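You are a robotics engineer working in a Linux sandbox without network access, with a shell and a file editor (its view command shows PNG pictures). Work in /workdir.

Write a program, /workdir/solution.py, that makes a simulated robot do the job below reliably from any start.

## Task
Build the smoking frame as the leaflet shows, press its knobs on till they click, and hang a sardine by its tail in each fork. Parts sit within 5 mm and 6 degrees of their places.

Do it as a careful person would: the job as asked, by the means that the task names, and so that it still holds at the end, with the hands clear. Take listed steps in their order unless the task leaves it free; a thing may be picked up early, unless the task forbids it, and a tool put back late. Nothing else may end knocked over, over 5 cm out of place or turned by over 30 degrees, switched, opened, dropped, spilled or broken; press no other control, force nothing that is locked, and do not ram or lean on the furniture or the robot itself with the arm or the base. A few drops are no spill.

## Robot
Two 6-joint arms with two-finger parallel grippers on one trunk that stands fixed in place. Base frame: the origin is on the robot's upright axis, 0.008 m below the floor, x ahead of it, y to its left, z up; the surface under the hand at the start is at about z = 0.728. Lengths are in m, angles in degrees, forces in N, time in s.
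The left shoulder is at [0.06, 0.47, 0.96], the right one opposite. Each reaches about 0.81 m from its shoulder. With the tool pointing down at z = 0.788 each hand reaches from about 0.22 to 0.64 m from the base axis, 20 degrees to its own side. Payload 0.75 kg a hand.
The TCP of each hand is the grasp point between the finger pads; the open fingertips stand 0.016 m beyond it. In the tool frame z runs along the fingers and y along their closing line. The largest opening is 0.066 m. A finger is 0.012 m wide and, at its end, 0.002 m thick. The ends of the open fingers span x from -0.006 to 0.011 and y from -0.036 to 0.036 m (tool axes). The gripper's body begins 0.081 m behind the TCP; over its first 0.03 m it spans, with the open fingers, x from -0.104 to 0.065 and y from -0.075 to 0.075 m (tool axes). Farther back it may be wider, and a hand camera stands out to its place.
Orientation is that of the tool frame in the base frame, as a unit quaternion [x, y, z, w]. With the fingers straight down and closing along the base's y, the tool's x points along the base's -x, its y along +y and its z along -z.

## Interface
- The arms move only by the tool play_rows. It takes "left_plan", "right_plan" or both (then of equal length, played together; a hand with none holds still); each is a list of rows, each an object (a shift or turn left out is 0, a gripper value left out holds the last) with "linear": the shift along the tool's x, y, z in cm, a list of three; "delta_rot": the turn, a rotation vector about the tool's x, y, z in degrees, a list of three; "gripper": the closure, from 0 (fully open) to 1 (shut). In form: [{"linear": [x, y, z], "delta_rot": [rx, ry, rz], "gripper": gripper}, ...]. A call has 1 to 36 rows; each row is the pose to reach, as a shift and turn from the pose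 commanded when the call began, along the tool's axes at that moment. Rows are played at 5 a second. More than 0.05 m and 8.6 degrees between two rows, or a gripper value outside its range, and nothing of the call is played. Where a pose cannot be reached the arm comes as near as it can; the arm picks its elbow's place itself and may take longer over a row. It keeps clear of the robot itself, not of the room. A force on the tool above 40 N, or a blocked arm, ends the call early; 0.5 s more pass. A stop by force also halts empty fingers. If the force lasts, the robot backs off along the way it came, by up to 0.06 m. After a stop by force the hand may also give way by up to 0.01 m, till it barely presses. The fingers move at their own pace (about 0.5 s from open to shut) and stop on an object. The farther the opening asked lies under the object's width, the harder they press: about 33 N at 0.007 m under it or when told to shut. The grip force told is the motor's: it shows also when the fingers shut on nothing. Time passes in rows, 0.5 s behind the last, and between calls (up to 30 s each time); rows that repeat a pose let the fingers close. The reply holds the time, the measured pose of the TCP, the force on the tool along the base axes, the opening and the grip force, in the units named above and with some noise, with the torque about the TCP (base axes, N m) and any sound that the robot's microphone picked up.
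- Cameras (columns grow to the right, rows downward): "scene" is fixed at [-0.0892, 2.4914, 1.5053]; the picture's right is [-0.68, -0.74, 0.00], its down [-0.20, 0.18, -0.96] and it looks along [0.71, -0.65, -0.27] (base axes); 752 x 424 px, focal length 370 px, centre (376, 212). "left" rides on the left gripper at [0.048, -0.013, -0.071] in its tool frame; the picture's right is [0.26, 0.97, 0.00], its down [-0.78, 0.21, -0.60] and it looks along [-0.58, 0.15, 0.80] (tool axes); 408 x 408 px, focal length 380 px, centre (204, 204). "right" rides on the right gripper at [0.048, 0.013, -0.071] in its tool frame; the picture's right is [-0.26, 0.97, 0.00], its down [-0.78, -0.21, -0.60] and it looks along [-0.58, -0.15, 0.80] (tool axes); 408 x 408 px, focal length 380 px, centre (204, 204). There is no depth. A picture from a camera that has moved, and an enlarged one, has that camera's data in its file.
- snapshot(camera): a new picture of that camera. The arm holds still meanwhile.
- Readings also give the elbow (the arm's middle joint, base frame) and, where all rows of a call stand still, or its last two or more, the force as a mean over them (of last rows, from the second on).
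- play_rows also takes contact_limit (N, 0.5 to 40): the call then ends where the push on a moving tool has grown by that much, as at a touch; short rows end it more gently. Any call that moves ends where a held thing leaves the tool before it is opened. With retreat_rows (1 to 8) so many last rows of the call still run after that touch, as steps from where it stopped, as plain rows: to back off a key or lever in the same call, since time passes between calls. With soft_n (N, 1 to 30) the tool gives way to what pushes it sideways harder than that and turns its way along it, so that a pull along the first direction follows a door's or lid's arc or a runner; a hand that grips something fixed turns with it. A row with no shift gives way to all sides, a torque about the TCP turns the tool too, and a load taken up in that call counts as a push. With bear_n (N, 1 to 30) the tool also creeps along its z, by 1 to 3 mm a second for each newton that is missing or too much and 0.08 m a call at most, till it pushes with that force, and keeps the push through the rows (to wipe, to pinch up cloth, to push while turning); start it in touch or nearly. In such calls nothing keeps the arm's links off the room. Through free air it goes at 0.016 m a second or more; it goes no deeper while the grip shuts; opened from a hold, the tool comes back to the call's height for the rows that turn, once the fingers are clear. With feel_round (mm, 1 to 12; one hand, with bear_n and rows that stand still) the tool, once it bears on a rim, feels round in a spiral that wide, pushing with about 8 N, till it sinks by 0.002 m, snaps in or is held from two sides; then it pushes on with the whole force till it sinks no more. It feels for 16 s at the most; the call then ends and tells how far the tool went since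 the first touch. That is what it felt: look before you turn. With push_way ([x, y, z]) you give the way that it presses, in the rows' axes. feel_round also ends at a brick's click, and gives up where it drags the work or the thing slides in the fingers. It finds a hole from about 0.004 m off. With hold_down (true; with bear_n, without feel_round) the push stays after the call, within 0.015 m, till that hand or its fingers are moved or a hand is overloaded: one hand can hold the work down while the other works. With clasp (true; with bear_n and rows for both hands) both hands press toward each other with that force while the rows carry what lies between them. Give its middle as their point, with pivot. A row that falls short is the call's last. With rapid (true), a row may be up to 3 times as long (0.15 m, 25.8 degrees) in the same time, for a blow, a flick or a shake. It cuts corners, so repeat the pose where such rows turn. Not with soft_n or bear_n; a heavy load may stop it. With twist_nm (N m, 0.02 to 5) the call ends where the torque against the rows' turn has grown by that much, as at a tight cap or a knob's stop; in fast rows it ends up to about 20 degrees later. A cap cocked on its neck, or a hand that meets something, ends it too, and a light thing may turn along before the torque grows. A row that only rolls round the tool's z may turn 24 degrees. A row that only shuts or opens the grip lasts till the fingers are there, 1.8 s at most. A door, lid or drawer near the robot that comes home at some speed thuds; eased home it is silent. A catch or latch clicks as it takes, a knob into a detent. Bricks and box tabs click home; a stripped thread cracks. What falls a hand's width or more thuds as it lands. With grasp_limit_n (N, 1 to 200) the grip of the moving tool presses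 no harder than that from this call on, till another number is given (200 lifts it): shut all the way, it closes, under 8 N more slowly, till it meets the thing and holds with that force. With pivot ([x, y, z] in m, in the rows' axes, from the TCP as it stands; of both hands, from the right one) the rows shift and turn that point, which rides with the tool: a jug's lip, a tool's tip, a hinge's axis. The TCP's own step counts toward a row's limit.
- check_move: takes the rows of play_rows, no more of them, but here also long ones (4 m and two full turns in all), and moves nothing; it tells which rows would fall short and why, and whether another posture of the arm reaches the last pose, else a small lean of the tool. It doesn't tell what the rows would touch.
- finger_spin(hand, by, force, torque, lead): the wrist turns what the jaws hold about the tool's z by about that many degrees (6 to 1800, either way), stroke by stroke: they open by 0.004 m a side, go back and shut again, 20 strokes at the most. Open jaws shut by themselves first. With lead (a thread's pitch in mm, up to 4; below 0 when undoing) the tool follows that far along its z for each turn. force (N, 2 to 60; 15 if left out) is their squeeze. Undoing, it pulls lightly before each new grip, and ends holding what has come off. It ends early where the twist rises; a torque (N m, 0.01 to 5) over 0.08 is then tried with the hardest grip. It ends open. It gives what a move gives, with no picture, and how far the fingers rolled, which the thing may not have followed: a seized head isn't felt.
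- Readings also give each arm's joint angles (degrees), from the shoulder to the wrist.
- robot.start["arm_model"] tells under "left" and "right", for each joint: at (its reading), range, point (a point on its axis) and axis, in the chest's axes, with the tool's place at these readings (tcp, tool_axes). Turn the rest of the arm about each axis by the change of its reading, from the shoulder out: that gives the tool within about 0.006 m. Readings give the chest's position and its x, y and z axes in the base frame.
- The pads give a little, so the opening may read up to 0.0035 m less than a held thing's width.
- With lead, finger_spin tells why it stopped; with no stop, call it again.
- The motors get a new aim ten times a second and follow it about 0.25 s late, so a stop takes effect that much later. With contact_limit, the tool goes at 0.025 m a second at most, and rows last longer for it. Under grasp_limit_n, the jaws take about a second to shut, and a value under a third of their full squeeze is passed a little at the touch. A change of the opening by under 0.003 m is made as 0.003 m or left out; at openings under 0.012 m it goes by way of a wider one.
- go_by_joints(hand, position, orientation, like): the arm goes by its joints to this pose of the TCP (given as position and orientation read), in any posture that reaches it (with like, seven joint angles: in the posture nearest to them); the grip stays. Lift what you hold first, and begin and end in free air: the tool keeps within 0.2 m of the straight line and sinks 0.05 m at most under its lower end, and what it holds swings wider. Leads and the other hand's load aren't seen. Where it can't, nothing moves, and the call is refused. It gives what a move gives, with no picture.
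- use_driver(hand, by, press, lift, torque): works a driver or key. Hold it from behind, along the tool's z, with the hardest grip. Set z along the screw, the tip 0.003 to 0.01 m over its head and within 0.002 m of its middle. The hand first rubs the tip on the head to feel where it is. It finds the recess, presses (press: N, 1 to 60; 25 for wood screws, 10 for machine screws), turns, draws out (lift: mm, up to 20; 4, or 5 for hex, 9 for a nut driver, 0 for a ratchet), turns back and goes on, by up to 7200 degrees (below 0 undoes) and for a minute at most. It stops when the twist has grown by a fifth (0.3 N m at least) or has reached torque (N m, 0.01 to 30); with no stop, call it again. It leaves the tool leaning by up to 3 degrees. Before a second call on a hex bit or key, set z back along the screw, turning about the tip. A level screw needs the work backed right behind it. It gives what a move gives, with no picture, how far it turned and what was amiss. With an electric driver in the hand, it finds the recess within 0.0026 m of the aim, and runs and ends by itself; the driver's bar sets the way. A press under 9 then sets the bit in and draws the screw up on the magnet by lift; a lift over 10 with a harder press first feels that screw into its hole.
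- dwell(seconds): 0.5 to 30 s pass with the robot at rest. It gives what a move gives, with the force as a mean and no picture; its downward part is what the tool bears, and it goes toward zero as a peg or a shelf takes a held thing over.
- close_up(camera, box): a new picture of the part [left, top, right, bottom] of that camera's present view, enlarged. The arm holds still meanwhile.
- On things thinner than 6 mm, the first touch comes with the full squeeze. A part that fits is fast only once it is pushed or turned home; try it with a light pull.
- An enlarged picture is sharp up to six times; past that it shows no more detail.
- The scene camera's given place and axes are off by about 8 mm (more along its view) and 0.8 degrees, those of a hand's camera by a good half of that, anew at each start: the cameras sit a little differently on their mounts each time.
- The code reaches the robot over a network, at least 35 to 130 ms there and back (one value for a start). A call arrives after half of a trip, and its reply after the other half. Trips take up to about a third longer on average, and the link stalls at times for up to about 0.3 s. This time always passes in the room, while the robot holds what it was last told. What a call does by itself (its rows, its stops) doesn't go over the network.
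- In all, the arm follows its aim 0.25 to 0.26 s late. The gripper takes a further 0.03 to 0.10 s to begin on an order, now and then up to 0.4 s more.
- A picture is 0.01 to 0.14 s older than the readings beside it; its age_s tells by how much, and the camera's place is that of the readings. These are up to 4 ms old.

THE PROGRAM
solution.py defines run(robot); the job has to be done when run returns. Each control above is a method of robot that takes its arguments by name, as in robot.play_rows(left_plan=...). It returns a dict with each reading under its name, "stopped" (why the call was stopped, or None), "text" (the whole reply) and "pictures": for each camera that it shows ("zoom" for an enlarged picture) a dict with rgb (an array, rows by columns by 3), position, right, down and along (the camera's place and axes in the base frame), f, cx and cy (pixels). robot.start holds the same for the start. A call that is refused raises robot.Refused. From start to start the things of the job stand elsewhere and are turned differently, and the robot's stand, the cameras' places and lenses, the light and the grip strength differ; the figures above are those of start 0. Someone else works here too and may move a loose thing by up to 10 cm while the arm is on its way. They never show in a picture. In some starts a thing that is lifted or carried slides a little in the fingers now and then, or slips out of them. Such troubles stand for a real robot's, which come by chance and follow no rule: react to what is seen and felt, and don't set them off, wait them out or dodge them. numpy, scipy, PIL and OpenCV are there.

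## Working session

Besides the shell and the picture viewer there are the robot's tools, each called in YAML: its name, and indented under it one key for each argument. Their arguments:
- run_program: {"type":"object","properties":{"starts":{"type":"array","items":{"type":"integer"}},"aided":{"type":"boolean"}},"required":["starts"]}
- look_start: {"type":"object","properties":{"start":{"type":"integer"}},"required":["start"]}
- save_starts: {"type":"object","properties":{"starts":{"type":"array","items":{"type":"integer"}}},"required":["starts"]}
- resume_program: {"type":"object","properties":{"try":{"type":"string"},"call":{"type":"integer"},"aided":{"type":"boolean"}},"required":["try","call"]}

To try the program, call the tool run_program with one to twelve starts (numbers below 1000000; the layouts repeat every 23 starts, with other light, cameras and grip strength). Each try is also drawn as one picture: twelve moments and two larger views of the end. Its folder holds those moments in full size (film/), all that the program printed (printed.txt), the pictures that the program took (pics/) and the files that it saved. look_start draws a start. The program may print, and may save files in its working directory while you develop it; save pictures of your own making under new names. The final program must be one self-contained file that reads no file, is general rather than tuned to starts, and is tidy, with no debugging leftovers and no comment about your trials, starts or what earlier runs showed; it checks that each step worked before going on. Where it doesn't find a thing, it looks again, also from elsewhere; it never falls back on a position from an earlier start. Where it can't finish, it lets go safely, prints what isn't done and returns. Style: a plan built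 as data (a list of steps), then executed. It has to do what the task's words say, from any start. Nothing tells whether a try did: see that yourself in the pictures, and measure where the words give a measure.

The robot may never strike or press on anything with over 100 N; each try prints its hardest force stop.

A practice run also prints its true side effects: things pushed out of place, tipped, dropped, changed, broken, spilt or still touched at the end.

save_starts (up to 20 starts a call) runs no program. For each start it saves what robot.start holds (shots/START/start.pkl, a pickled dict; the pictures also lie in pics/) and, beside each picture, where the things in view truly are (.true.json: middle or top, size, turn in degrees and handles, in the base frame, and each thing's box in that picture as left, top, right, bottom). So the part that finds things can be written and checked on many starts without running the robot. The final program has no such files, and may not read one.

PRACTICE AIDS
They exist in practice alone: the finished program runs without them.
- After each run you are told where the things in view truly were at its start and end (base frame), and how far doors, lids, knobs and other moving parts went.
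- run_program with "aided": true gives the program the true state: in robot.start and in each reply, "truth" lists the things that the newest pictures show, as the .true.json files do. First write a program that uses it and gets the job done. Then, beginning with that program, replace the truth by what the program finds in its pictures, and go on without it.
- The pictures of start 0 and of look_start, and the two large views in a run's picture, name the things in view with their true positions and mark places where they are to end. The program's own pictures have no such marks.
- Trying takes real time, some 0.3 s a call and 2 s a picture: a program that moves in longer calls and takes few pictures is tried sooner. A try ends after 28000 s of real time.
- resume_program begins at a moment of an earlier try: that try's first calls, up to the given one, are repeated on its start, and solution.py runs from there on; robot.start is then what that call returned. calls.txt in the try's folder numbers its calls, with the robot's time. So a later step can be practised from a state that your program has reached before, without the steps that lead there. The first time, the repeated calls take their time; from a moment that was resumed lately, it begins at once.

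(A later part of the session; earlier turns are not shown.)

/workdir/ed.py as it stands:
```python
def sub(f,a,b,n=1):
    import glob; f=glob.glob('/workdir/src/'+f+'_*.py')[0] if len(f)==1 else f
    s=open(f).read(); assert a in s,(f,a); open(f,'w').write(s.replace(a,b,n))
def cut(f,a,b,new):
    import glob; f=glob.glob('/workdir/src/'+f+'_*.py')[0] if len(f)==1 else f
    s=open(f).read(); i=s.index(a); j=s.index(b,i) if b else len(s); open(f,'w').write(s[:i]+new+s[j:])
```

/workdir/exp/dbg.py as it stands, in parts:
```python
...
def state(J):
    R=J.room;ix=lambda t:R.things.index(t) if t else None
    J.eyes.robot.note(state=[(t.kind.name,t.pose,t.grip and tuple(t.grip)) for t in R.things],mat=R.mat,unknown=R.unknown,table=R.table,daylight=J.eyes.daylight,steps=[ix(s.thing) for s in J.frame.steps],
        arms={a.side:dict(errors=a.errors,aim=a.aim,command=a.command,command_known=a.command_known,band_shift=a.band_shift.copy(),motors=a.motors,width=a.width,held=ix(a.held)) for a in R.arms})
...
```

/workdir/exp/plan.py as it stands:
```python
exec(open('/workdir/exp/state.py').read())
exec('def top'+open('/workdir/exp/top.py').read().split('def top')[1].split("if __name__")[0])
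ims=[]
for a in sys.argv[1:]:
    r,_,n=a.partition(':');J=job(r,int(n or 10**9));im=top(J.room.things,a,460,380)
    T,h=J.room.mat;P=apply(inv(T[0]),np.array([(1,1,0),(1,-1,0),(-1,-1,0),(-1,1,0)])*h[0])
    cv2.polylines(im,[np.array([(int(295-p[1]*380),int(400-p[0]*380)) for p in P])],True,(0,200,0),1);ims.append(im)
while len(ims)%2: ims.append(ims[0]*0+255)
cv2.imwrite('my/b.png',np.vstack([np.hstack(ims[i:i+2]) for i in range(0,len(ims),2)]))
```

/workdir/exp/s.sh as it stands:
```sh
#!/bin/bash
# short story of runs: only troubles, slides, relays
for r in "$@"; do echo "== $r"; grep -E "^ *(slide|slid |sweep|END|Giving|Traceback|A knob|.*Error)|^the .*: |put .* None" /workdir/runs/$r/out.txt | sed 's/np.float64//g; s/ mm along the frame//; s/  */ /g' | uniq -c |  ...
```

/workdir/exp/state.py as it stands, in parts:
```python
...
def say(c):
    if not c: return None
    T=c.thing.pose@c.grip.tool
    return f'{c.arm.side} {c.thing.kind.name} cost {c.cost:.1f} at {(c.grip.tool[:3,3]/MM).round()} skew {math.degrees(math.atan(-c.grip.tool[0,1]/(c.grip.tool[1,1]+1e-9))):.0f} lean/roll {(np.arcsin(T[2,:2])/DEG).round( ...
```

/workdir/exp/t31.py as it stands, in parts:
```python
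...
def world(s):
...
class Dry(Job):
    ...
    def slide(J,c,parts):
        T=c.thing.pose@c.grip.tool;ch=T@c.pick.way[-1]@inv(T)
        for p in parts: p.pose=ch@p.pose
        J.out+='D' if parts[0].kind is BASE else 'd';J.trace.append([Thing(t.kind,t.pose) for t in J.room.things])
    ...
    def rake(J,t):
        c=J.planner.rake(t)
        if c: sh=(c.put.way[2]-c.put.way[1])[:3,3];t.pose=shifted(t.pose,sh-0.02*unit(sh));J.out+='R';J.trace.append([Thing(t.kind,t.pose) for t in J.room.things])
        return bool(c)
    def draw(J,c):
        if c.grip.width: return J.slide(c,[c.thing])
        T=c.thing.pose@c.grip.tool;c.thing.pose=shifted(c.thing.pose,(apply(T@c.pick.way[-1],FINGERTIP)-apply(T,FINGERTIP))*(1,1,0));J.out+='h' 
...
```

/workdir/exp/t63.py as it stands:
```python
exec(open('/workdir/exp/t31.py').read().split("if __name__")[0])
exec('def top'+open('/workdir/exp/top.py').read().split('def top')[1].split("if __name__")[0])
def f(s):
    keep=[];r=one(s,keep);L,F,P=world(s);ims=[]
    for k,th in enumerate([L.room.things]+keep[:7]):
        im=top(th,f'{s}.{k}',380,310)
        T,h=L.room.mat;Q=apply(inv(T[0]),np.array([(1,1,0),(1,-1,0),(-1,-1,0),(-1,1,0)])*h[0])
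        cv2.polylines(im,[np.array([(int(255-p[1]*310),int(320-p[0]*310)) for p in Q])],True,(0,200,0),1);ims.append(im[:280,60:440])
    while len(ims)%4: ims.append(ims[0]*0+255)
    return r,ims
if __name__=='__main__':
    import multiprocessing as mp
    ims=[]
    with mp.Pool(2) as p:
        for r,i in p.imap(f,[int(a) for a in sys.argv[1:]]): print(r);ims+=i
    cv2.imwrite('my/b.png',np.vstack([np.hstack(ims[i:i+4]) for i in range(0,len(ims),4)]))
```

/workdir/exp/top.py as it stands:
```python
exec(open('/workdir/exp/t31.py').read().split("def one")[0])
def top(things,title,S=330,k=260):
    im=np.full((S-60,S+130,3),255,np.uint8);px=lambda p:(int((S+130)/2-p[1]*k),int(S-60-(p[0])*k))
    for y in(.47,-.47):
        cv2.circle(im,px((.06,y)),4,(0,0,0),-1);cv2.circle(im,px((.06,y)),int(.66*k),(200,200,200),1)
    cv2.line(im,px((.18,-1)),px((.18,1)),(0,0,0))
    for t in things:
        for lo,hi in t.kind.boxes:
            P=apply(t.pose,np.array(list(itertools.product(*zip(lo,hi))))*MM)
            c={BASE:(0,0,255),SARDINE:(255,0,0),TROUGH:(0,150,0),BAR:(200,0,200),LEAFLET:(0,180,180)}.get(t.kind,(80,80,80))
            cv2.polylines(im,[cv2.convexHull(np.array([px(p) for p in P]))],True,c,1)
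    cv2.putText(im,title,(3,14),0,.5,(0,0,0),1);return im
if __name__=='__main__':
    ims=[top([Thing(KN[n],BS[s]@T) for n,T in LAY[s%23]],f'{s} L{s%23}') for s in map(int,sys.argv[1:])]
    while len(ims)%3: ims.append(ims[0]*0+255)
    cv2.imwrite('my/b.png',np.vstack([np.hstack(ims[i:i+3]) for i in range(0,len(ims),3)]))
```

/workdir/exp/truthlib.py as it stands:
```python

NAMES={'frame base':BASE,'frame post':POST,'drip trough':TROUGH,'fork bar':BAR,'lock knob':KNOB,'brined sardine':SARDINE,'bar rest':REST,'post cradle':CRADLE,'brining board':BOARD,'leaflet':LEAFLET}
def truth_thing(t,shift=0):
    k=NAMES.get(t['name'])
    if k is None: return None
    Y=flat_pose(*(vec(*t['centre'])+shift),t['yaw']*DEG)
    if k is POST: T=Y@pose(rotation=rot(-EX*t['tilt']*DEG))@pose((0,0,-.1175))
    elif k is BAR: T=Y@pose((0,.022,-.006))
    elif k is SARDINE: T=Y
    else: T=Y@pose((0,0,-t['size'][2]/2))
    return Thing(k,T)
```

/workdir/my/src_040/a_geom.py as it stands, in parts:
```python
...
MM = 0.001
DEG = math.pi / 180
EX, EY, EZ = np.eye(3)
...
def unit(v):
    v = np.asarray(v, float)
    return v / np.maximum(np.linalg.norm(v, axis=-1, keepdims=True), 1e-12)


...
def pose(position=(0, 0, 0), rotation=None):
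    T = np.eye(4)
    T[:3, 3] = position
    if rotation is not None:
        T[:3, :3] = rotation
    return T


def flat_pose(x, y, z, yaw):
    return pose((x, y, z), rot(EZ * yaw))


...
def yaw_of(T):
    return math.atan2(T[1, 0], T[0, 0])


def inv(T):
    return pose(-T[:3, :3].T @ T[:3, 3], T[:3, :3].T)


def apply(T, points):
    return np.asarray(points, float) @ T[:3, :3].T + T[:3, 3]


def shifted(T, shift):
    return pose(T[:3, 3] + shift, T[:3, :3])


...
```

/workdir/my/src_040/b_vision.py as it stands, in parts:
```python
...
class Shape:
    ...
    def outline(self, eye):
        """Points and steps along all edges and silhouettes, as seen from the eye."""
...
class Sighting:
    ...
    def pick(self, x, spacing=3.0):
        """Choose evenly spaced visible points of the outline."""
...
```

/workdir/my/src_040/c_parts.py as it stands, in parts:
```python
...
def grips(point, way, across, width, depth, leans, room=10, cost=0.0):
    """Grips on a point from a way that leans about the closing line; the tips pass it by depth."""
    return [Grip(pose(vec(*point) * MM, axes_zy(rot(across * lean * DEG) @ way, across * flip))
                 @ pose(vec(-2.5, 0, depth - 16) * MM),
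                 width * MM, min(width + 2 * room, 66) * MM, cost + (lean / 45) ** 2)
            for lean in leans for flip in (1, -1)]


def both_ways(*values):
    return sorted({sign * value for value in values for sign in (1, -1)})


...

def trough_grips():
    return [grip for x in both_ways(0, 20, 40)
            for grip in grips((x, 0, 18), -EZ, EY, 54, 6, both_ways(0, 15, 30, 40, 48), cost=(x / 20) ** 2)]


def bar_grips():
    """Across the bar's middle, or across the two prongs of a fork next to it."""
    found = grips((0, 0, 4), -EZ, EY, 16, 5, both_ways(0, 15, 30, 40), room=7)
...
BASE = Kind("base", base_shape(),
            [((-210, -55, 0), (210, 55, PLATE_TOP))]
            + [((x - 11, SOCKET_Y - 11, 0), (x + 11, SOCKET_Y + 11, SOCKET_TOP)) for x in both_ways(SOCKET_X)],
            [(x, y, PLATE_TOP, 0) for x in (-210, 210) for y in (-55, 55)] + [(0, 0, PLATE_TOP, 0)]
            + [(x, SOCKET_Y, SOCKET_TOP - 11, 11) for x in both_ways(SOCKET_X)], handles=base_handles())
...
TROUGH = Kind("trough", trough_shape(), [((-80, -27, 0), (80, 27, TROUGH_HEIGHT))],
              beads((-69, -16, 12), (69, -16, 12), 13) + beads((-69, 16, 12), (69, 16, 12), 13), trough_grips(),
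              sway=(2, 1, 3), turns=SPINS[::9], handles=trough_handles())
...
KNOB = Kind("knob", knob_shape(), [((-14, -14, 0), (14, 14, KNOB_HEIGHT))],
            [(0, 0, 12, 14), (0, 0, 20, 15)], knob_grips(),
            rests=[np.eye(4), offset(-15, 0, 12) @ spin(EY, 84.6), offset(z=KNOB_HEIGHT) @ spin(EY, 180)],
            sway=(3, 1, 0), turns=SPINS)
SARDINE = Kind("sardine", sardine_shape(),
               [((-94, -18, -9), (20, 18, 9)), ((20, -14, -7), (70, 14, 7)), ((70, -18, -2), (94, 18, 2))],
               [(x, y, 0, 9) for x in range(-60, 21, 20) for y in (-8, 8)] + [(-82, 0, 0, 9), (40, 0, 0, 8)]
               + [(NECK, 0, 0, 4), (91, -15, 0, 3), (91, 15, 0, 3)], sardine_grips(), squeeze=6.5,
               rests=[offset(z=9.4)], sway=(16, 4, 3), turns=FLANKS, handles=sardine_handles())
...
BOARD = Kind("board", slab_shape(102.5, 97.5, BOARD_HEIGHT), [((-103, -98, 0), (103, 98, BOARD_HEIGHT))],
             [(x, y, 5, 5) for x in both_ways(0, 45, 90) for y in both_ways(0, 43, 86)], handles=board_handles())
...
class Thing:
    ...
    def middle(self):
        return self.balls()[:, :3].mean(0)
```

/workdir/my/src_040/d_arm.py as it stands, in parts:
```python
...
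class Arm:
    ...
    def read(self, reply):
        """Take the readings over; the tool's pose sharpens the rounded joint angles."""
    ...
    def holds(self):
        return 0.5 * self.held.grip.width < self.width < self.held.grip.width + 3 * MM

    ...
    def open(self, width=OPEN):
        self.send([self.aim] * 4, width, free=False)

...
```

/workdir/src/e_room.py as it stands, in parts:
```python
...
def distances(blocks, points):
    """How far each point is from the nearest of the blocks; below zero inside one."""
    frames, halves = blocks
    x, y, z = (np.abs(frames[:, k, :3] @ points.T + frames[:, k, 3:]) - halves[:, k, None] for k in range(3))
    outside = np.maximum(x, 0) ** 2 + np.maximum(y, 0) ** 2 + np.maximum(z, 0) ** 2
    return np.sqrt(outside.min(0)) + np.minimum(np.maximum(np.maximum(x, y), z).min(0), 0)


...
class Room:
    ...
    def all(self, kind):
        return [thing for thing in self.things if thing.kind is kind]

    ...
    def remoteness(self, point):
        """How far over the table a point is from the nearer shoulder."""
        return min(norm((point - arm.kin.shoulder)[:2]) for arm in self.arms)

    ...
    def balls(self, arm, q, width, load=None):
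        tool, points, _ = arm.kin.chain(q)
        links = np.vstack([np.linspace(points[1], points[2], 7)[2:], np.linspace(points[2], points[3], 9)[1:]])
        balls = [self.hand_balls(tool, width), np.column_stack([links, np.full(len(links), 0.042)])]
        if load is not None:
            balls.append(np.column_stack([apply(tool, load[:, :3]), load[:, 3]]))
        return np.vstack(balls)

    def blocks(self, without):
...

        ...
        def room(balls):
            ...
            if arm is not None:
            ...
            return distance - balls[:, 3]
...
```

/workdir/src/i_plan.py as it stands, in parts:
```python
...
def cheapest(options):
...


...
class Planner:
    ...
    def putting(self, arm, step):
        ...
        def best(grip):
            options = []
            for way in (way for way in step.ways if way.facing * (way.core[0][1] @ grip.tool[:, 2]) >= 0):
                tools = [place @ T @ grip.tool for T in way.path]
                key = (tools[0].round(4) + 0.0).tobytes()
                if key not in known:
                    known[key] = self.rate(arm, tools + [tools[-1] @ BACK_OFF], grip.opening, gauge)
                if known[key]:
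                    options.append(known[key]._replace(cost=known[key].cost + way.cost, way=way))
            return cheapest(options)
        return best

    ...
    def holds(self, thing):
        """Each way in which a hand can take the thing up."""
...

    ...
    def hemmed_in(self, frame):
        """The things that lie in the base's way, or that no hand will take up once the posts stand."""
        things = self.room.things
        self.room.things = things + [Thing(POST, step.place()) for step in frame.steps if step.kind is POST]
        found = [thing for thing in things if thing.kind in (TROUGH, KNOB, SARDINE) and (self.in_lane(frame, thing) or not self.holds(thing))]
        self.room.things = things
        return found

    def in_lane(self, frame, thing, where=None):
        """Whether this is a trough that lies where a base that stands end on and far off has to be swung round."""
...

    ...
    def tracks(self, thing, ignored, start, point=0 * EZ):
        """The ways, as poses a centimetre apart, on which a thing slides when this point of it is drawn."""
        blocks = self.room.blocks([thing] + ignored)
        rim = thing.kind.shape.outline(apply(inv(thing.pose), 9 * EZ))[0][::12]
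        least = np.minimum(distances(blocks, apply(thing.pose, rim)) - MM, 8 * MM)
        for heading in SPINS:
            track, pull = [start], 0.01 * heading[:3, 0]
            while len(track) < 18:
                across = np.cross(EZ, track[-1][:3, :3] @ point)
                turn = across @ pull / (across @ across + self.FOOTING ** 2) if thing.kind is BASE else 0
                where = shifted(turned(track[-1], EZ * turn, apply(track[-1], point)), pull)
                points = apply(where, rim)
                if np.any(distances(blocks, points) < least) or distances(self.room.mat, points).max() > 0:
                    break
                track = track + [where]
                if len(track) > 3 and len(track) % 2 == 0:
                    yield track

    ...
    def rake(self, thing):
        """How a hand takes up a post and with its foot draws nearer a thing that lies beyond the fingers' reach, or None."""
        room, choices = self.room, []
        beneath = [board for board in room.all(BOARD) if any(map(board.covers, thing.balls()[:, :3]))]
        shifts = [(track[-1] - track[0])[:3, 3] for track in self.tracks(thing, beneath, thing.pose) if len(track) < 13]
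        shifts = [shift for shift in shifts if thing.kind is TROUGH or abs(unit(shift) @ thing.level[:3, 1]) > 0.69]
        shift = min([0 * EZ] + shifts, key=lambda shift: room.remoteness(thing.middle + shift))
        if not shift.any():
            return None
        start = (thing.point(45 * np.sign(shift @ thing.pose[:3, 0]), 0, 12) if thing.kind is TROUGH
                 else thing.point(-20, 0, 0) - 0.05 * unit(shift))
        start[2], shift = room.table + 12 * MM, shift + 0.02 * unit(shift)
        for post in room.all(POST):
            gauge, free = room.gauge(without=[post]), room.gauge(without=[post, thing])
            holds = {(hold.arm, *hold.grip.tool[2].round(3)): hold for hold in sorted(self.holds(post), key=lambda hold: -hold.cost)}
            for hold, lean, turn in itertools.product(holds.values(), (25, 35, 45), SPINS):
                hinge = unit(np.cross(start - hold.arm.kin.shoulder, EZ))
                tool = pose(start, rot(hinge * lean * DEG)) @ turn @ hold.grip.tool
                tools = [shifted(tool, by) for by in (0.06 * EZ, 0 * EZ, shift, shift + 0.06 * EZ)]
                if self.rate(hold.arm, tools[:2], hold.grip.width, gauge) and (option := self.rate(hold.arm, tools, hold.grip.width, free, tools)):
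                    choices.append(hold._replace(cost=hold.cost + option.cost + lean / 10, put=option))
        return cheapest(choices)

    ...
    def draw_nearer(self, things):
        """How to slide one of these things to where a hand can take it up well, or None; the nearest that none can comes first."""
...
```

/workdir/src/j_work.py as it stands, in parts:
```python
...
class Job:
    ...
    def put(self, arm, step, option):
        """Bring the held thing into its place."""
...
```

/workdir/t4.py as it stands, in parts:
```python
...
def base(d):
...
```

View /workdir/my/b.png

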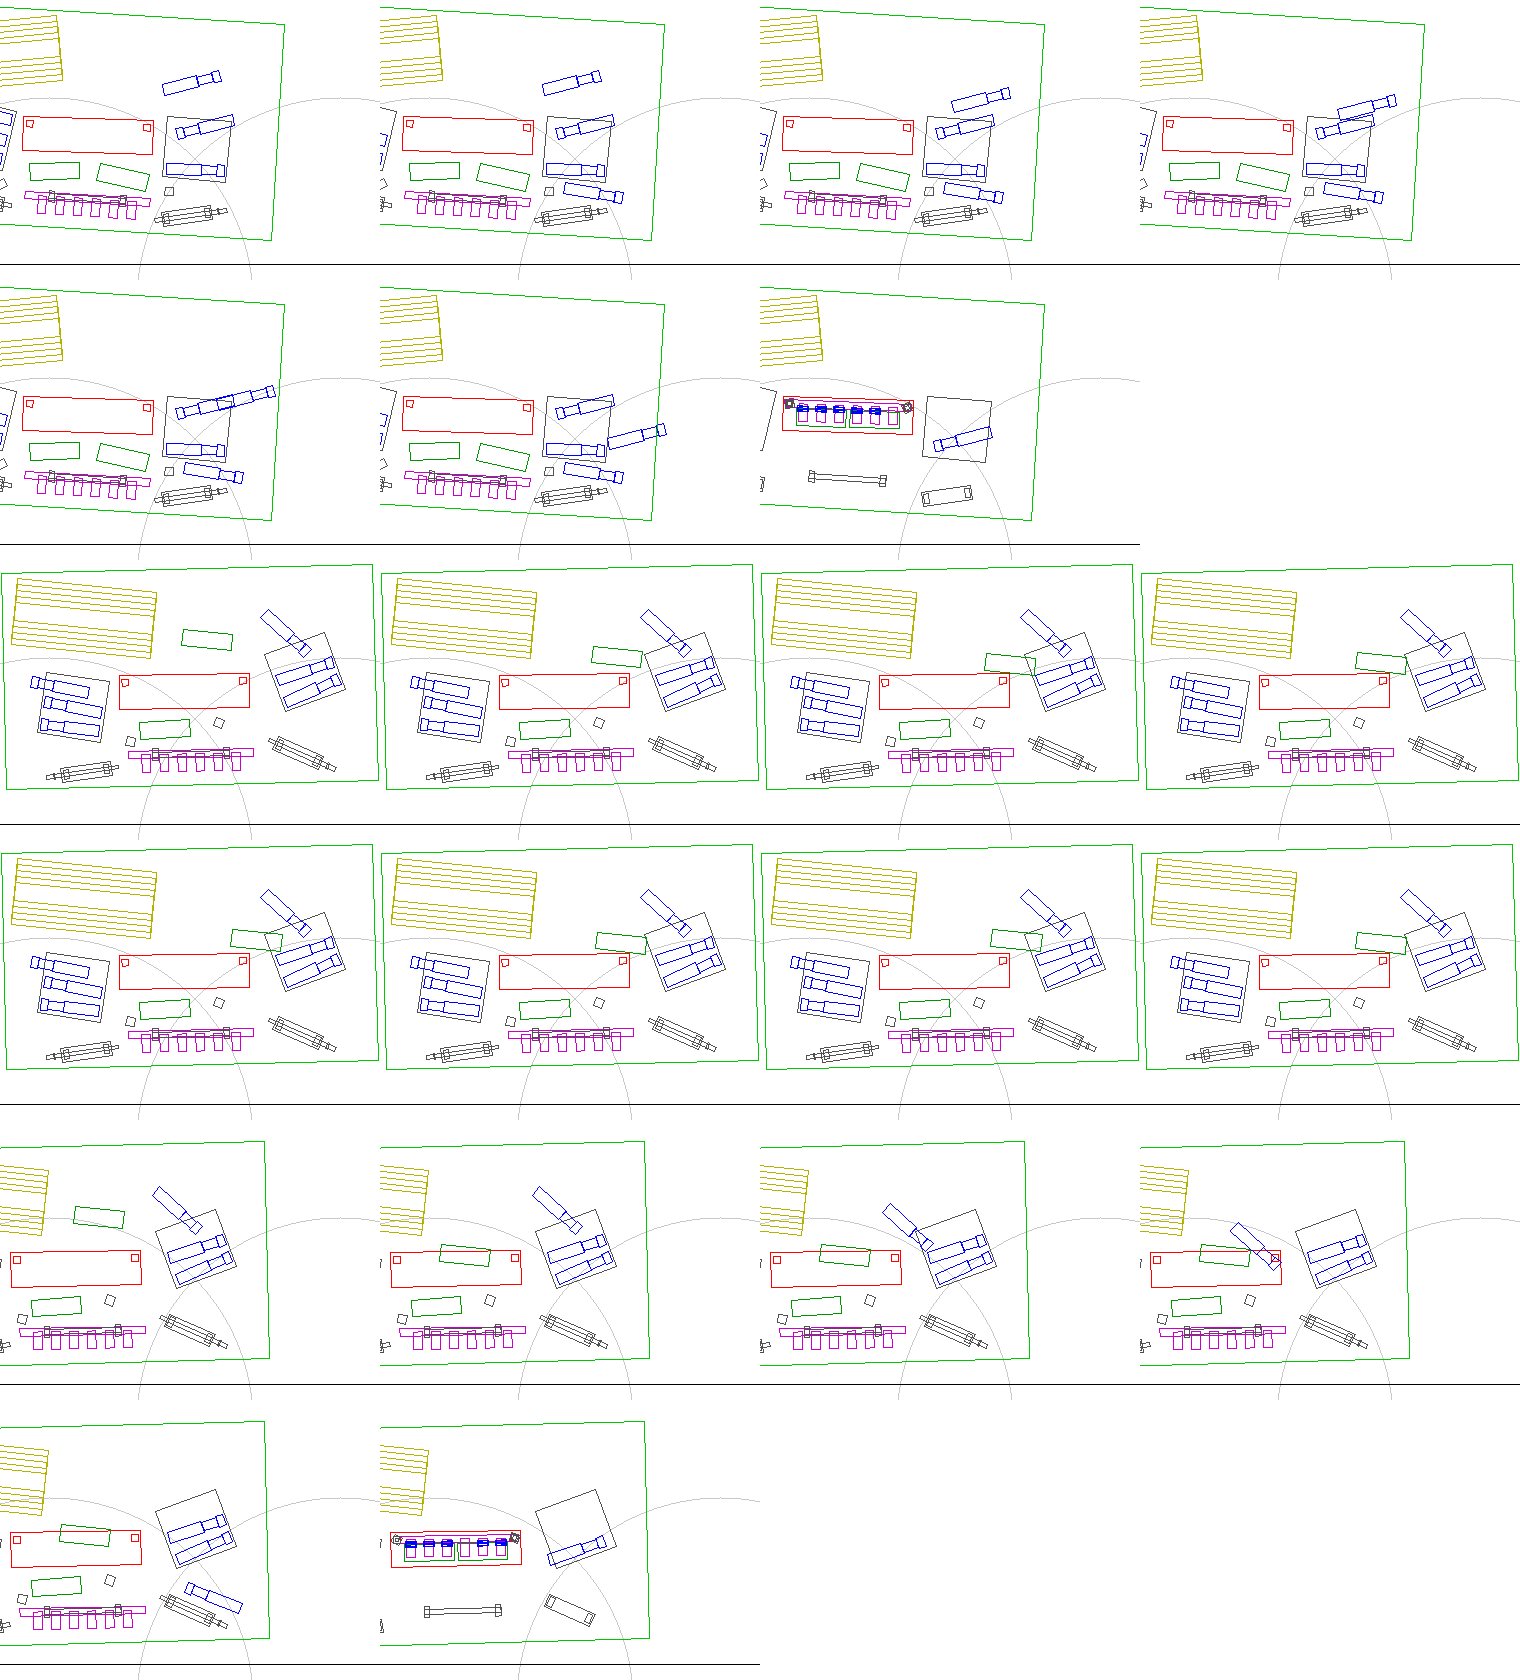

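```bash
cd /workdir; PYTHONPATH=. python3 - <<'E'
from ed import *
sub('i','''[0][::12]
''','''[0][::12]
        rim = np.vstack([rim, apply(inv(thing.pose), apply(thing.pose, rim) * (1, 1, 0) + (self.room.table + 4 * MM) * EZ)])
''')
E
cat > exp/t77.py <<'E'
exec(open('/workdir/exp/t31.py').read().split("if __name")[0])
exec('def say'+open('/workdir/exp/state.py').read().split('def say')[1])
L,F,P=world(57);R=L.room;t=max(R.all(TROUGH),key=lambda t:t.middle[0])
TROUGH.grips=TROUGH.grips+TROUGH.handles+[g for x in both_ways(55) for g in grips((x,0,18),-EZ,EY,54,6,both_ways(30,42,52))]+[g for x in both_ways(40,65) for y in both_ways(26.4) for g in grips((x,y,21),-EZ,EY,1.2,8,both_ways(30,42,52))]
for k in range(4):
    print(t.middle.round(3),round(yaw_of(t.pose)/DEG),round(R.remoteness(t.middle),3))
    for h in sorted(P.holds(t),key=lambda h:h.cost)[:5]: print('    ',say(h),h.grip.width)
    c=P.rake(t)
    if not c: break
    sh=(c.put.way[2]-c.put.way[1])[:3,3];t.pose=shifted(t.pose,sh-0.02*unit(sh))
for x,y,a in ((0.70,-0.12,84),(0.72,-0.135,70),(0.73,-0.135,60)):
    t.pose=flat_pose(x,y,R.table,a*DEG);print(x,y,a)
    for h in sorted(P.holds(t),key=lambda h:h.cost)[:5]: print('    ',say(h),h.grip.width)
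E
python3 exp/t77.py 2>&1 | tail -40; grep -h -i -o '"mass[^,]*' shots/0/pics/*.true.json | head -3
```

```text
[ 0.774 -0.04   0.736] 84 0.834
[ 0.729 -0.118  0.736] 84 0.756
[ 0.706 -0.137  0.736] 84 0.727
     right trough cost 4.3 at [-79.   9.  27.] skew 90 lean/roll [42.  0.] q [  28.   65.   51.  -41.   35. -117.] 0.0012
     right trough cost 4.5 at [-79.   5.  30.] skew -90 lean/roll [-42.  -0.] q [ 28.  65.  50. -40.  35.  61.] 0.0012
0.7 -0.12 84
     right trough cost 6.4 at [-79.   5.  30.] skew -90 lean/roll [-42.   0.] q [ 30.  66.  49. -41.  37.  63.] 0.0012
0.72 -0.135 70
0.73 -0.135 60
```

```bash
cd /workdir; PYTHONPATH=. python3 - <<'E'
from ed import *
sub('c','''def trough_grips():
    return [grip for x in both_ways(0, 20, 40)
            for grip in grips((x, 0, 18), -EZ, EY, 54, 6, both_ways(0, 15, 30, 40, 48), cost=(x / 20) ** 2)]
''','''def trough_grips():
    """Across the middle or, if nothing else is within reach, by an end's wall."""
    return ([grip for x in both_ways(0, 20, 40)
             for grip in grips((x, 0, 18), -EZ, EY, 54, 6, both_ways(0, 15, 30, 40, 48), cost=(x / 20) ** 2)]
            + [grip for x, y in itertools.product(both_ways(79.4), both_ways(0, 8))
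               for grip in grips((x, y, 18), -EZ, EX, 1.2, 6, both_ways(35, 42, 50), cost=25 + abs(y) / 4)])
''')
sub('d','''        return 0.5 * self.held.grip.width < self.width <''','''        return 0.5 * self.held.grip.width - MM < self.width <''')
sub('i','''and (self.in_lane(frame, thing) or not self.holds(thing))]''','''
                 and (self.in_lane(frame, thing) or all(hold.cost > 25 for hold in self.holds(thing)))]''')
sub('i','''(TROUGH, KNOB, SARDINE) \n''','''(TROUGH, KNOB, SARDINE)\n''')
sub('i','''        if not shift.any():''','''        if not shift.any() or room.remoteness(thing.middle) < 0.7:''')
sub('exp/t63.py','keep[:7]','keep[1:4]')
E
python3 exp/t63.py 26 57 80 11 2>&1 | tail
```

```text
 26 L3  0.59 +0.34  -92 aRRdhhd l0 l1 l1 l1 l3 l1 l2 l0 l1 l6 l7 rel hdl7 33s
 57 L11 0.61 +0.03  -89 RRa l1 r1 l4 r6 DDl4 l1 r2 l1 r1 l1 l1 dr2 dr6 -> 0.56 0.06 -78 22s
 80 L11 0.55 +0.38  -89 aRhdd l0 l1 l1 l33 l1 l1 l1 l1 l0 l0 rel drel PIK 30s
 11 L11 0.46 +0.03  -89 a l7 r1 l0 r1 l5 l1 r0 l1 r1 l1 r1 l1 r3 27s
```

View /workdir/my/b.png

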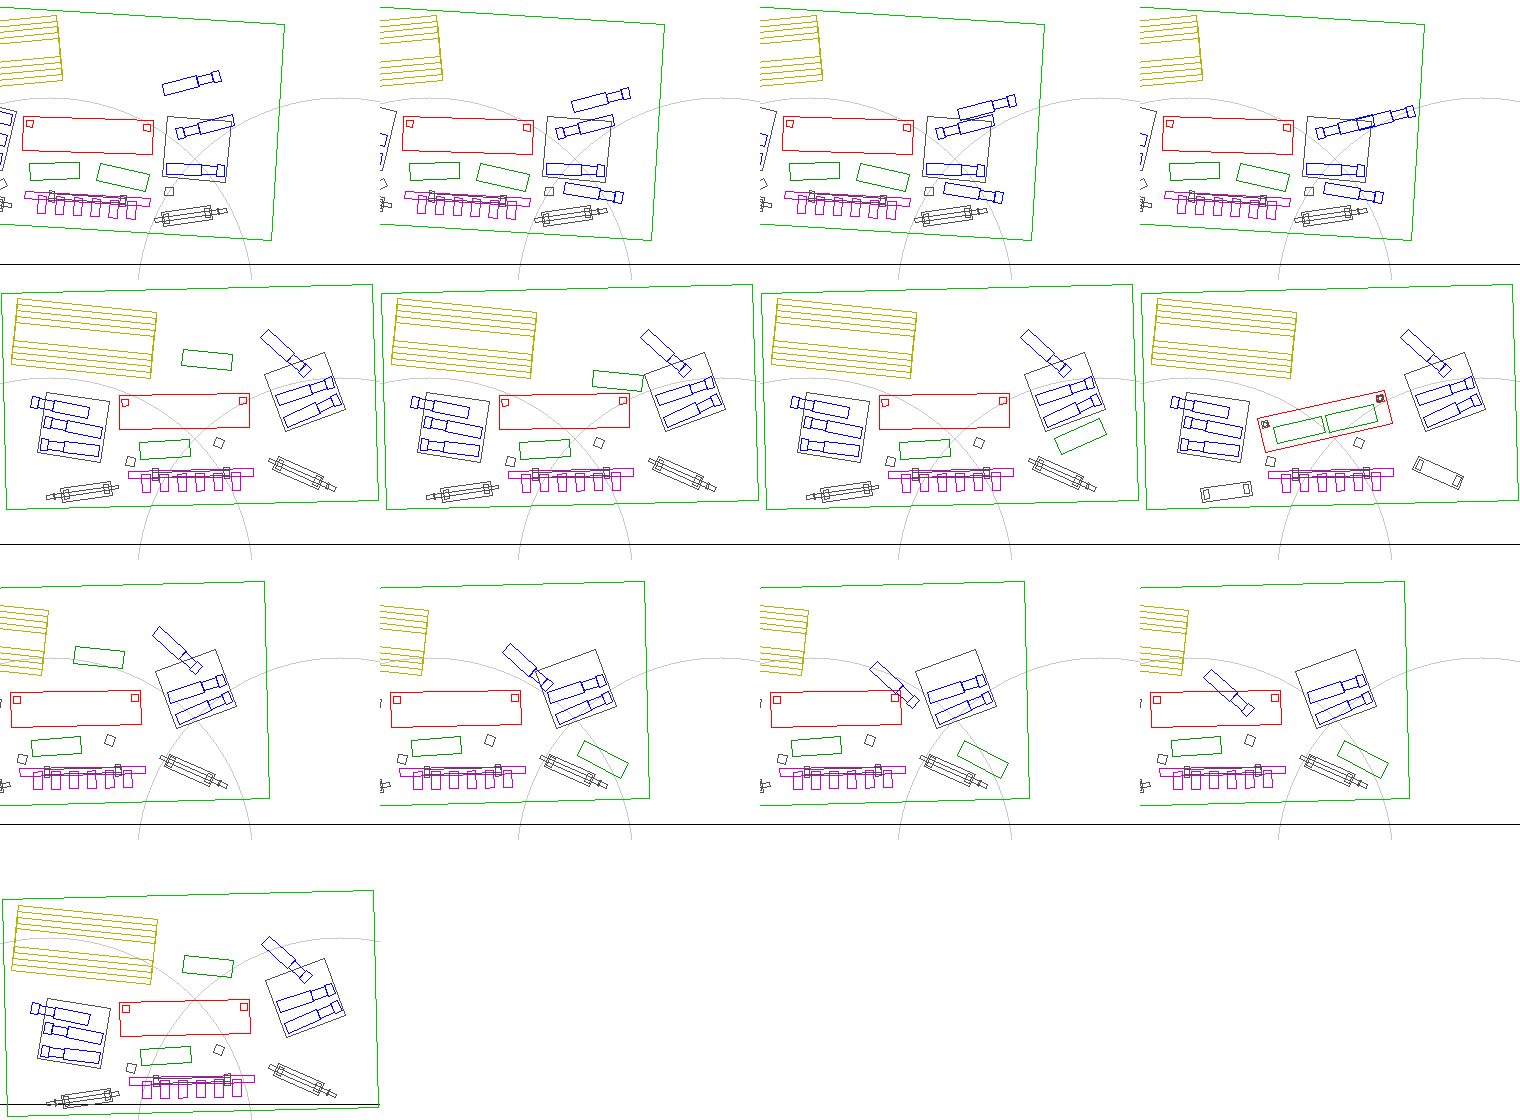

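```bash
cd /workdir; cat > exp/t78.py <<'E'
exec(open('/workdir/exp/t31.py').read().split("if __name")[0])
L,F,P=world(80);R=L.room
for k in (SARDINE,TROUGH,BASE):
    t=max(R.all(k),key=lambda t:t.middle[0])
    rim=k.shape.outline(apply(inv(t.pose), 9 * EZ))[0];print(k.name,len(rim),(rim[::12]/MM).round()[:20].tolist())
E
python3 exp/t78.py 2>&1 | tail; grep -n "def tracks" -A18 src/i_plan.py
```

```text
sardine 424 [[64.0, 4.0, 0.0], [75.0, 9.0, 0.0], [86.0, 14.0, 0.0], [91.0, 15.0, 0.0], [84.0, 5.0, 0.0], [83.0, -4.0, 0.0], [91.0, -14.0, 0.0], [87.0, -14.0, 0.0], [76.0, -9.0, 0.0], [65.0, -4.0, 0.0], [-84.0, -9.0, -0.0], [-72.0, -13.0, -0.0], [-60.0, -15.0, -0.0], [-48.0, -17.0, -0.0], [-36.0, -17.0, -0.0], [-24.0, -18.0, -0.0], [-12.0, -17.0, -0.0], [0.0, -16.0, -0.0], [12.0, -15.0, -0.0], [24.0, -12.0, -0.0]]
trough 824 [[80.0, 22.0, 24.0], [70.0, 27.0, 24.0], [58.0, 27.0, 24.0], [46.0, 27.0, 24.0], [34.0, 27.0, 24.0], [22.0, 27.0, 24.0], [10.0, 27.0, 24.0], [-2.0, 27.0, 24.0], [-14.0, 27.0, 24.0], [-26.0, 27.0, 24.0], [-38.0, 27.0, 24.0], [-50.0, 27.0, 24.0], [-62.0, 27.0, 24.0], [-75.0, 27.0, 24.0], [-80.0, 16.0, 24.0], [-80.0, 4.0, 24.0], [-80.0, -8.0, 24.0], [-80.0, -20.0, 24.0], [-72.0, -27.0, 24.0], [-60.0, -27.0, 24.0]]
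base 4192 [[209.0, 54.0, 7.0], [197.0, 54.0, 7.0], [185.0, 54.0, 7.0], [173.0, 54.0, 7.0], [161.0, 54.0, 7.0], [149.0, 54.0, 7.0], [137.0, 54.0, 7.0], [125.0, 54.0, 7.0], [113.0, 54.0, 7.0], [101.0, 54.0, 7.0], [89.0, 54.0, 7.0], [77.0, 54.0, 7.0], [65.0, 54.0, 7.0], [53.0, 54.0, 7.0], [41.0, 54.0, 7.0], [29.0, 54.0, 7.0], [17.0, 54.0, 7.0], [5.0, 54.0, 7.0], [-7.0, 54.0, 7.0], [-19.0, 54.0, 7.0]]
173:    def tracks(self, thing, ignored, start, point=0 * EZ):
174-        """The ways, as poses a centimetre apart, on which a thing slides when this point of it is drawn."""
175-        blocks = self.room.blocks([thing] + ignored)
176-        rim = thing.kind.shape.outline(apply(inv(thing.pose), 9 * EZ))[0][::12]
177-        rim = np.vstack([rim, apply(inv(thing.pose), apply(thing.pose, rim) * (1, 1, 0) + (self.room.table + 4 * MM) * EZ)])
178-        least = np.minimum(distances(blocks, apply(thing.pose, rim)) - MM, 8 * MM)
179-        for heading in SPINS:
180-            track, pull = [start], 0.01 * heading[:3, 0]
181-            while len(track) < 18:
182-                across = np.cross(EZ, track[-1][:3, :3] @ point)
183-                turn = across @ pull / (across @ across + self.FOOTING ** 2) if thing.kind is BASE else 0
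184-                where = shifted(turned(track[-1], EZ * turn, apply(track[-1], point)), pull)
185-                points = apply(where, rim)
186-                if np.any(distances(blocks, points) < least) or distances(self.room.mat, points).max() > 0:
187-                    break
188-                track = track + [where]
189-                if len(track) > 3 and len(track) % 2 == 0:
190-                    yield track
191-
```

```bash
cd /workdir; cat > exp/t78.py <<'E'
exec(open('/workdir/exp/t31.py').read().split("if __name")[0])
exec('def say'+open('/workdir/exp/state.py').read().split('def say')[1])
L,F,P=world(80);R=L.room;J=Dry(L,F,P)
R.things.remove(max(R.all(TROUGH),key=lambda t:t.middle[0]))
t=max(R.all(SARDINE),key=lambda t:t.middle[0])
def rep(): print(t.pose[:3,3].round(3),round(yaw_of(t.pose)/DEG),distances(R.blocks([t]+R.all(BOARD)),t.balls()[:,:3]).min())
rep();J.rake(t);rep()
for k in range(3):
    c=P.draw_nearer([t]);print(say(c))
    if not c: break
    J.draw(c);rep()
print(F.base.pose[:3,3],R.table)
E
python3 exp/t78.py 2>&1 | tail
```

```text
[0.739 0.056 0.739] -133 0.030856160632815724
[0.684 0.151 0.739] -133 0.009312526371958896
left sardine cost 5.8 at [-17.   8.  31.] skew -74 lean/roll [-45.  -0.] q [25. 66. 48.  3. 21. -4.] n 8
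[0.659 0.194 0.739] -133 0.025159964243014254
left sardine cost 13.6 at [45. -2. 12.] skew -41 lean/roll [-40.  16.] q [ 39.  66.  50. -51.  52.  67.] n 4
[0.629 0.194 0.757] -133 0.011290758512504837
left sardine cost 13.4 at [-54.  -4.   7.] skew 52 lean/roll [-30.   8.] q [ 14.  65.  45.  30.  55. -83.] n 16
[0.603 0.342 0.757] -133 0.021990632769132972
[0.552 0.384 0.727] 0.7265
```

```bash
cd /workdir; grep -n -B3 -A3 "^Grip = " src/c_parts.py; PYTHONPATH=. python3 - <<'E'
from ed import *
sub('c','cost=25 + abs(y) / 4','cost=MAKESHIFT + abs(y) / 4')
sub('i','hold.cost > 25','hold.cost > MAKESHIFT')
sub('i','''            return cheapest(options)
        return best''','''            return cheapest(options)
        return lambda grip: best(grip) if grip.cost < MAKESHIFT else None''')
import re
s=open('src/c_parts.py').read()
s=re.sub(r'(?m)^(Grip = .*\n)',r'\1MAKESHIFT = 25   # the cost of a grip that only serves to fetch a thing nearer\n',s);open('src/c_parts.py','w').write(s)
sub('exp/t31.py','ch=T@c.pick.way[-1]@inv(T)\n','ch=T@c.pick.way[-1]@inv(T);ch[2,3]=0\n')
E
python3 exp/t31.py 80 57 2>&1 | tail -3; ./build.sh exp/none.py
```

```text
115-    return s
116-
117-
118:Grip = collections.namedtuple("Grip", "tool width opening cost")
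119-
120-
121-def grips(point, way, across, width, depth, leans, room=10, cost=0.0):
 80 L11 0.55 +0.38  -89 aRhdd l0 l1 l1 rel l1 l1 l1 l1 l0 l0 rel drel PIK 30s
 57 L11 0.61 +0.03  -89 RRa l1 r1 l4 r6 DDl4 l1 r2 l1 r1 l1 l1 dr3 dddddddddPIK -> 0.56 0.06 -78 31s
```

run_program:
  starts: [26,57,80,81]
  aided: true

```text
start 26: the program ran to its end; ended at 2173 s after 965 calls; force stops 0; side effects: none; picture: runs/043_start26/film.png
truly, at the start (base frame, m): frame base middle [0.595, 0.345, 0.747], turned -92.0 degrees; frame post middle [0.386, 0.708, 0.746], turned -8.0 degrees; drip trough middle [0.479, 0.452, 0.74], turned -88.0 degrees; frame post middle [0.339, 0.012, 0.746], turned -171.0 degrees; drip trough middle [0.46, 0.232, 0.74], turned 78.0 degrees; fork bar middle [0.37, 0.348, 0.748], turned -93.0 degrees; brined sardine middle [0.537, 0.716, 0.747], turned 79.0 degrees; brined sardine middle [0.601, 0.7, 0.747], turned 74.0 degrees; brined sardine middle [0.665, 0.684, 0.747], turned 77.0 degrees; brined sardine middle [0.486, -0.002, 0.747], turned -92.0 degrees; brined sardine middle [0.624, -0.034, 0.747], turned 104.0 degrees; brined sardine middle [0.766, 0.012, 0.737], turned -75.0 degrees; lock knob middle [0.438, 0.623, 0.744], turned -92.0 degrees; lock knob middle [0.416, 0.082, 0.744], turned 147.0 degrees; post cradle middle [0.336, 0.024, 0.737], turned -81.0 degrees; bar rest middle [0.39, 0.347, 0.735], turned -93.0 degrees
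truly, at the end (base frame, m): frame base middle [0.595, 0.345, 0.747], turned -92.0 degrees; frame post middle [0.631, 0.534, 0.854], turned 177.0 degrees; drip trough middle [0.582, 0.26, 0.748], turned 88.0 degrees; frame post middle [0.62, 0.154, 0.854], turned -42.0 degrees; drip trough middle [0.588, 0.43, 0.748], turned 88.0 degrees; fork bar middle [0.602, 0.345, 0.951], turned -92.0 degrees; brined sardine middle [0.613, 0.374, 0.882], turned -123.0 degrees; brined sardine middle [0.61, 0.258, 0.882], turned 96.0 degrees; brined sardine middle [0.617, 0.49, 0.882], turned 123.0 degrees; brined sardine middle [0.612, 0.316, 0.882], turned -120.0 degrees; brined sardine middle [0.612, 0.432, 0.883], turned -150.0 degrees; brined sardine middle [0.722, -0.071, 0.737], turned -41.0 degrees; lock knob middle [0.629, 0.534, 0.97], turned -112.0 degrees

start 57: the program ran to its end; ended at 960 s after 414 calls; force stops 0; side effects: none; picture: runs/043_start57/film.png
truly, at the start (base frame, m): frame base middle [0.608, 0.034, 0.744], turned -89.0 degrees; frame post middle [0.35, 0.364, 0.744], turned 8.0 degrees; drip trough middle [0.486, 0.097, 0.738], turned -87.0 degrees; frame post middle [0.404, -0.344, 0.744], turned 156.0 degrees; drip trough middle [0.774, -0.041, 0.738], turned 84.0 degrees; fork bar middle [0.385, 0.013, 0.745], turned -89.0 degrees; brined sardine middle [0.494, 0.405, 0.745], turned 84.0 degrees; brined sardine middle [0.559, 0.394, 0.745], turned 79.0 degrees; brined sardine middle [0.624, 0.436, 0.745], turned 78.0 degrees; brined sardine middle [0.61, -0.379, 0.745], turned -67.0 degrees; brined sardine middle [0.672, -0.356, 0.745], turned -72.0 degrees; brined sardine middle [0.794, -0.295, 0.738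], turned -133.0 degrees; lock knob middle [0.447, 0.208, 0.741], turned 90.0 degrees; lock knob middle [0.506, -0.076, 0.741], turned -128.0 degrees; post cradle middle [0.408, -0.333, 0.735], turned -114.0 degrees; bar rest middle [0.405, 0.014, 0.733], turned -89.0 degrees
truly, at the end (base frame, m): frame base middle [0.567, 0.035, 0.744], turned -81.0 degrees; frame post middle [0.568, 0.227, 0.851], turned 173.0 degrees; drip trough middle [0.545, 0.117, 0.746], turned -81.0 degrees; frame post middle [0.63, -0.147, 0.851], turned 23.0 degrees; drip trough middle [0.716, -0.13, 0.738], turned 75.0 degrees; fork bar middle [0.385, 0.013, 0.745], turned -89.0 degrees; brined sardine middle [0.494, 0.405, 0.745], turned 84.0 degrees; brined sardine middle [0.559, 0.394, 0.745], turned 79.0 degrees; brined sardine middle [0.624, 0.436, 0.745], turned 78.0 degrees; brined sardine middle [0.61, -0.379, 0.745], turned -67.0 degrees; brined sardine middle [0.672, -0.356, 0.745], turned -72.0 degrees; brined sardine middle [0.794, -0.295, 0.738], turned -133.0 degrees; lock knob middle [0.447, 0.208, 0.741], turned 90.0 degrees; lock knob middle [0.506, -0.076, 0.741], turned -128.0 degrees

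start 80: the program ran to its end; ended at 2490 s after 1043 calls; force stops 0; side effects: none; picture: runs/043_start80/film.png
truly, at the start (base frame, m): frame base middle [0.552, 0.384, 0.745], turned -89.0 degrees; frame post middle [0.293, 0.713, 0.745], turned 8.0 degrees; drip trough middle [0.43, 0.446, 0.739], turned -87.0 degrees; frame post middle [0.348, 0.005, 0.745], turned 156.0 degrees; drip trough middle [0.718, 0.309, 0.739], turned 84.0 degrees; fork bar middle [0.329, 0.362, 0.746], turned -89.0 degrees; brined sardine middle [0.438, 0.754, 0.746], turned 84.0 degrees; brined sardine middle [0.503, 0.744, 0.746], turned 79.0 degrees; brined sardine middle [0.567, 0.785, 0.746], turned 78.0 degrees; brined sardine middle [0.554, -0.029, 0.746], turned -67.0 degrees; brined sardine middle [0.616, -0.007, 0.746], turned -72.0 degrees; brined sardine middle [0.738, 0.055, 0.739], turned -133.0 degrees; lock knob middle [0.391, 0.557, 0.742], turned 90.0 degrees; lock knob middle [0.45, 0.274, 0.742], turned -128.0 degrees; post cradle middle [0.353, 0.017, 0.736], turned -114.0 degrees; bar rest middle [0.349, 0.363, 0.734], turned -89.0 degrees
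truly, at the end (base frame, m): frame base middle [0.552, 0.384, 0.745], turned -89.0 degrees; frame post middle [0.58, 0.574, 0.852], turned -157.0 degrees; drip trough middle [0.54, 0.468, 0.747], turned -89.0 degrees; frame post middle [0.585, 0.194, 0.852], turned -39.0 degrees; drip trough middle [0.543, 0.297, 0.747], turned -89.0 degrees; fork bar middle [0.558, 0.384, 0.95], turned -89.0 degrees; brined sardine middle [0.567, 0.529, 0.881], turned -9.0 degrees; brined sardine middle [0.568, 0.471, 0.881], turned -2.0 degrees; brined sardine middle [0.571, 0.239, 0.881], turned 13.0 degrees; brined sardine middle [0.563, 0.297, 0.882], turned 133.0 degrees; brined sardine middle [0.569, 0.413, 0.881], turned 6.0 degrees; brined sardine middle [0.563, 0.355, 0.882], turned -26.0 degrees; lock knob middle [0.584, 0.194, 0.969], turned -15.0 degrees; lock knob middle [0.578, 0.574, 0.969], turned -61.0 degrees

start 81: the program ran to its end; ended at 2901 s after 1295 calls; force stops 0; side effects: none; picture: runs/043_start81/film.png
truly, at the start (base frame, m): frame base middle [0.612, 0.226, 0.748], turned -96.0 degrees; frame post middle [0.404, 0.621, 0.748], turned -1.0 degrees; drip trough middle [0.474, 0.369, 0.742], turned -91.0 degrees; frame post middle [0.318, -0.109, 0.748], turned 172.0 degrees; drip trough middle [0.468, 0.1, 0.742], turned -105.0 degrees; fork bar middle [0.375, 0.247, 0.75], turned -94.0 degrees; brined sardine middle [0.574, 0.592, 0.749], turned 83.0 degrees; brined sardine middle [0.639, 0.58, 0.749], turned 78.0 degrees; brined sardine middle [0.704, 0.569, 0.749], turned 81.0 degrees; brined sardine middle [0.453, -0.18, 0.749], turned 96.0 degrees; brined sardine middle [0.544, -0.131, 0.749], turned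 -100.0 degrees; brined sardine middle [0.747, -0.145, 0.739], turned -133.0 degrees; lock knob middle [0.465, 0.56, 0.745], turned -135.0 degrees; lock knob middle [0.404, -0.017, 0.745], turned -72.0 degrees; post cradle middle [0.318, -0.096, 0.739], turned -98.0 degrees; bar rest middle [0.395, 0.245, 0.737], turned -94.0 degrees
truly, at the end (base frame, m): frame base middle [0.612, 0.226, 0.748], turned -96.0 degrees; frame post middle [0.662, 0.412, 0.856], turned -166.0 degrees; drip trough middle [0.593, 0.142, 0.75], turned 84.0 degrees; frame post middle [0.622, 0.035, 0.856], turned 34.0 degrees; drip trough middle [0.61, 0.314, 0.75], turned -96.0 degrees; fork bar middle [0.618, 0.226, 0.953], turned -96.0 degrees; brined sardine middle [0.64, 0.37, 0.885], turned -20.0 degrees; brined sardine middle [0.632, 0.254, 0.884], turned -8.0 degrees; brined sardine middle [0.619, 0.139, 0.884], turned -20.0 degrees; brined sardine middle [0.637, 0.312, 0.884], turned -12.0 degrees; brined sardine middle [0.625, 0.196, 0.884], turned 4.0 degrees; brined sardine middle [0.61, 0.081, 0.884], turned -16.0 degrees; lock knob middle [0.621, 0.035, 0.972], turned 174.0 degrees; lock knob middle [0.66, 0.413, 0.972], turned 13.0 degrees
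```

```bash
cd /workdir; exp/s.sh 041_start{26,57,80,81} | grep -v -E "sweep|slid " | cut -c1-150
```

```text
== 041_start26
== 041_start57
== 041_start80
== 041_start81grep: /workdir/runs/041_start26/out.txt: No such file or directory
grep: /workdir/runs/041_start57/out.txt: No such file or directory
grep: /workdir/runs/041_start80/out.txt: No such file or directory
grep: /workdir/runs/041_start81/out.txt: No such file or directory
```

```bash
cd /workdir; exp/s.sh 043_start{26,57,80,81} | grep -v -E "sweep|slid " | sed 's/array//g' | cut -c1-170; python3 exp/plan.py 043_start26:215 043_start26 043_start57:240 043_start81:800 2>&1 | tail -3
```

```text
== 043_start26
 slide RAKE left sardine 7.2 [([0.728, 0.12 , 0.934]), ([0.728, 0.12 , 0.874]), ([0.663, 0.008, 0.874]), ([0.6
 put -145 right None call 761
 slide PUSH right sardine 5.8 [-23. -8. 31.] [36. 68. 42. 3. 26. -5.] call 831
 put 145 right None call 874
     14 the sardine at +145: no hand can bring it
Giving up: the sardine at +145 keeps failing
END 965 cpu 308
== 043_start57
 slide RAKE right trough 5.2 [([ 0.706, -0.119, 0.93 ]), ([ 0.706, -0.119, 0.87 ]), ([ 0.651, -0.214, 0.87 ]), arra
 slide RAKE right trough 3.7 [([ 0.67 , -0.187, 0.907]), ([ 0.67 , -0.187, 0.847]), ([ 0.632, -0.219, 0.847]), arra
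 slide right post 45.9 [-6. -2. 57.] [-60. -0.] [ 20. 54. 78. -73. -27. 55.] call 342
 slide left post 40.4 [-6. 2. 57.] [-60. 0.] [ 13. 50. 86. -74. -34. 49.] call 374
     13 the trough at +86: no hand can bring it
Giving up: the trough at +86 keeps failing
END 414 cpu 156
== 043_start80
 slide RAKE left sardine 8.8 [([0.701, 0.077, 0.92 ]), ([0.701, 0.077, 0.86 ]), ([0.636, 0.19 , 0.86 ]), ([0.6
 slide PUSH left sardine 6.9 [-18. 2. 31.] [26. 67. 45. 4. 20. -6.] call 185
 put 86.0 right None call 385
 put -29 left None call 777
 slide left sardine 4.4 [-66. -3. 14.] [-30.2255 7.1388] [38. 63. 49. -4. 38. -8.] call 841
 put -29 left None call 884
END 1043 cpu 336
== 043_start81
 put -87 right None call 557
 put 87 right None call 624
 slide PUSH left sardine 4.8 [-21. -13. 30.] [-7. 53. 66. -3. 25. 5.] call 684
 slide right sardine 10.2 [55. -1. 12.] [-48.3921 -6.4347] [ 20. 68. 51. -128. -21. 105.] call 769
 slide right sardine 2.3 [48. -1. 12.] [-13.96 -2.4092] [ 18. 59. 56. 10. 53. -36.] call 821
 slide right sardine 1.6 [-22. -1. 18.] [-28.9548 -2.5579] [ 16. 58. 60. 26. 39. -50.] call 855
 slide right sardine 1.9 [-22. -2. 11.] [-28.3377 -8.5663] [ 13. 59. 61. 28. 40. -55.] call 891
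 slide right sardine 2.3 [45. -5. 11.] [ 1.0417 -22.7714] [ 16. 57. 59. 0. 64. -32.] call 927
 slide right sardine 1.8 [-26. -2. 13.] [-13.6336 -9.1072] [ 21. 52. 69. -4. 42. -16.] call 966
 slide right sardine 1.7 [-26. -0. 11.] [-13.9142 -1.8568] [ 16. 63. 48. 8. 56. -31.] call 1004
 slide right sardine 1.9 [-23. 1. 18.] [-28.8709 2.2885] [ 17. 50. 77. 21. 26. -35.] call 1036
 slide right sardine 2.0 [-22. -0. 11.] [-28.8285 -2.3651] [ 15. 56. 67. 21. 31. -36.] call 1071
 slide right sardine 2.4 [48. -1. 12.] [-13.6501 -5.3865] [ 13. 56. 63. 8. 48. -28.] call 1104
 slide right sardine 2.5 [-22. -0. 10.] [-28.8493 -1.3803] [ 17. 60. 58. 17. 35. -31.] call 1138
 put 145 right None call 1173
END 1295 cpu 463
```

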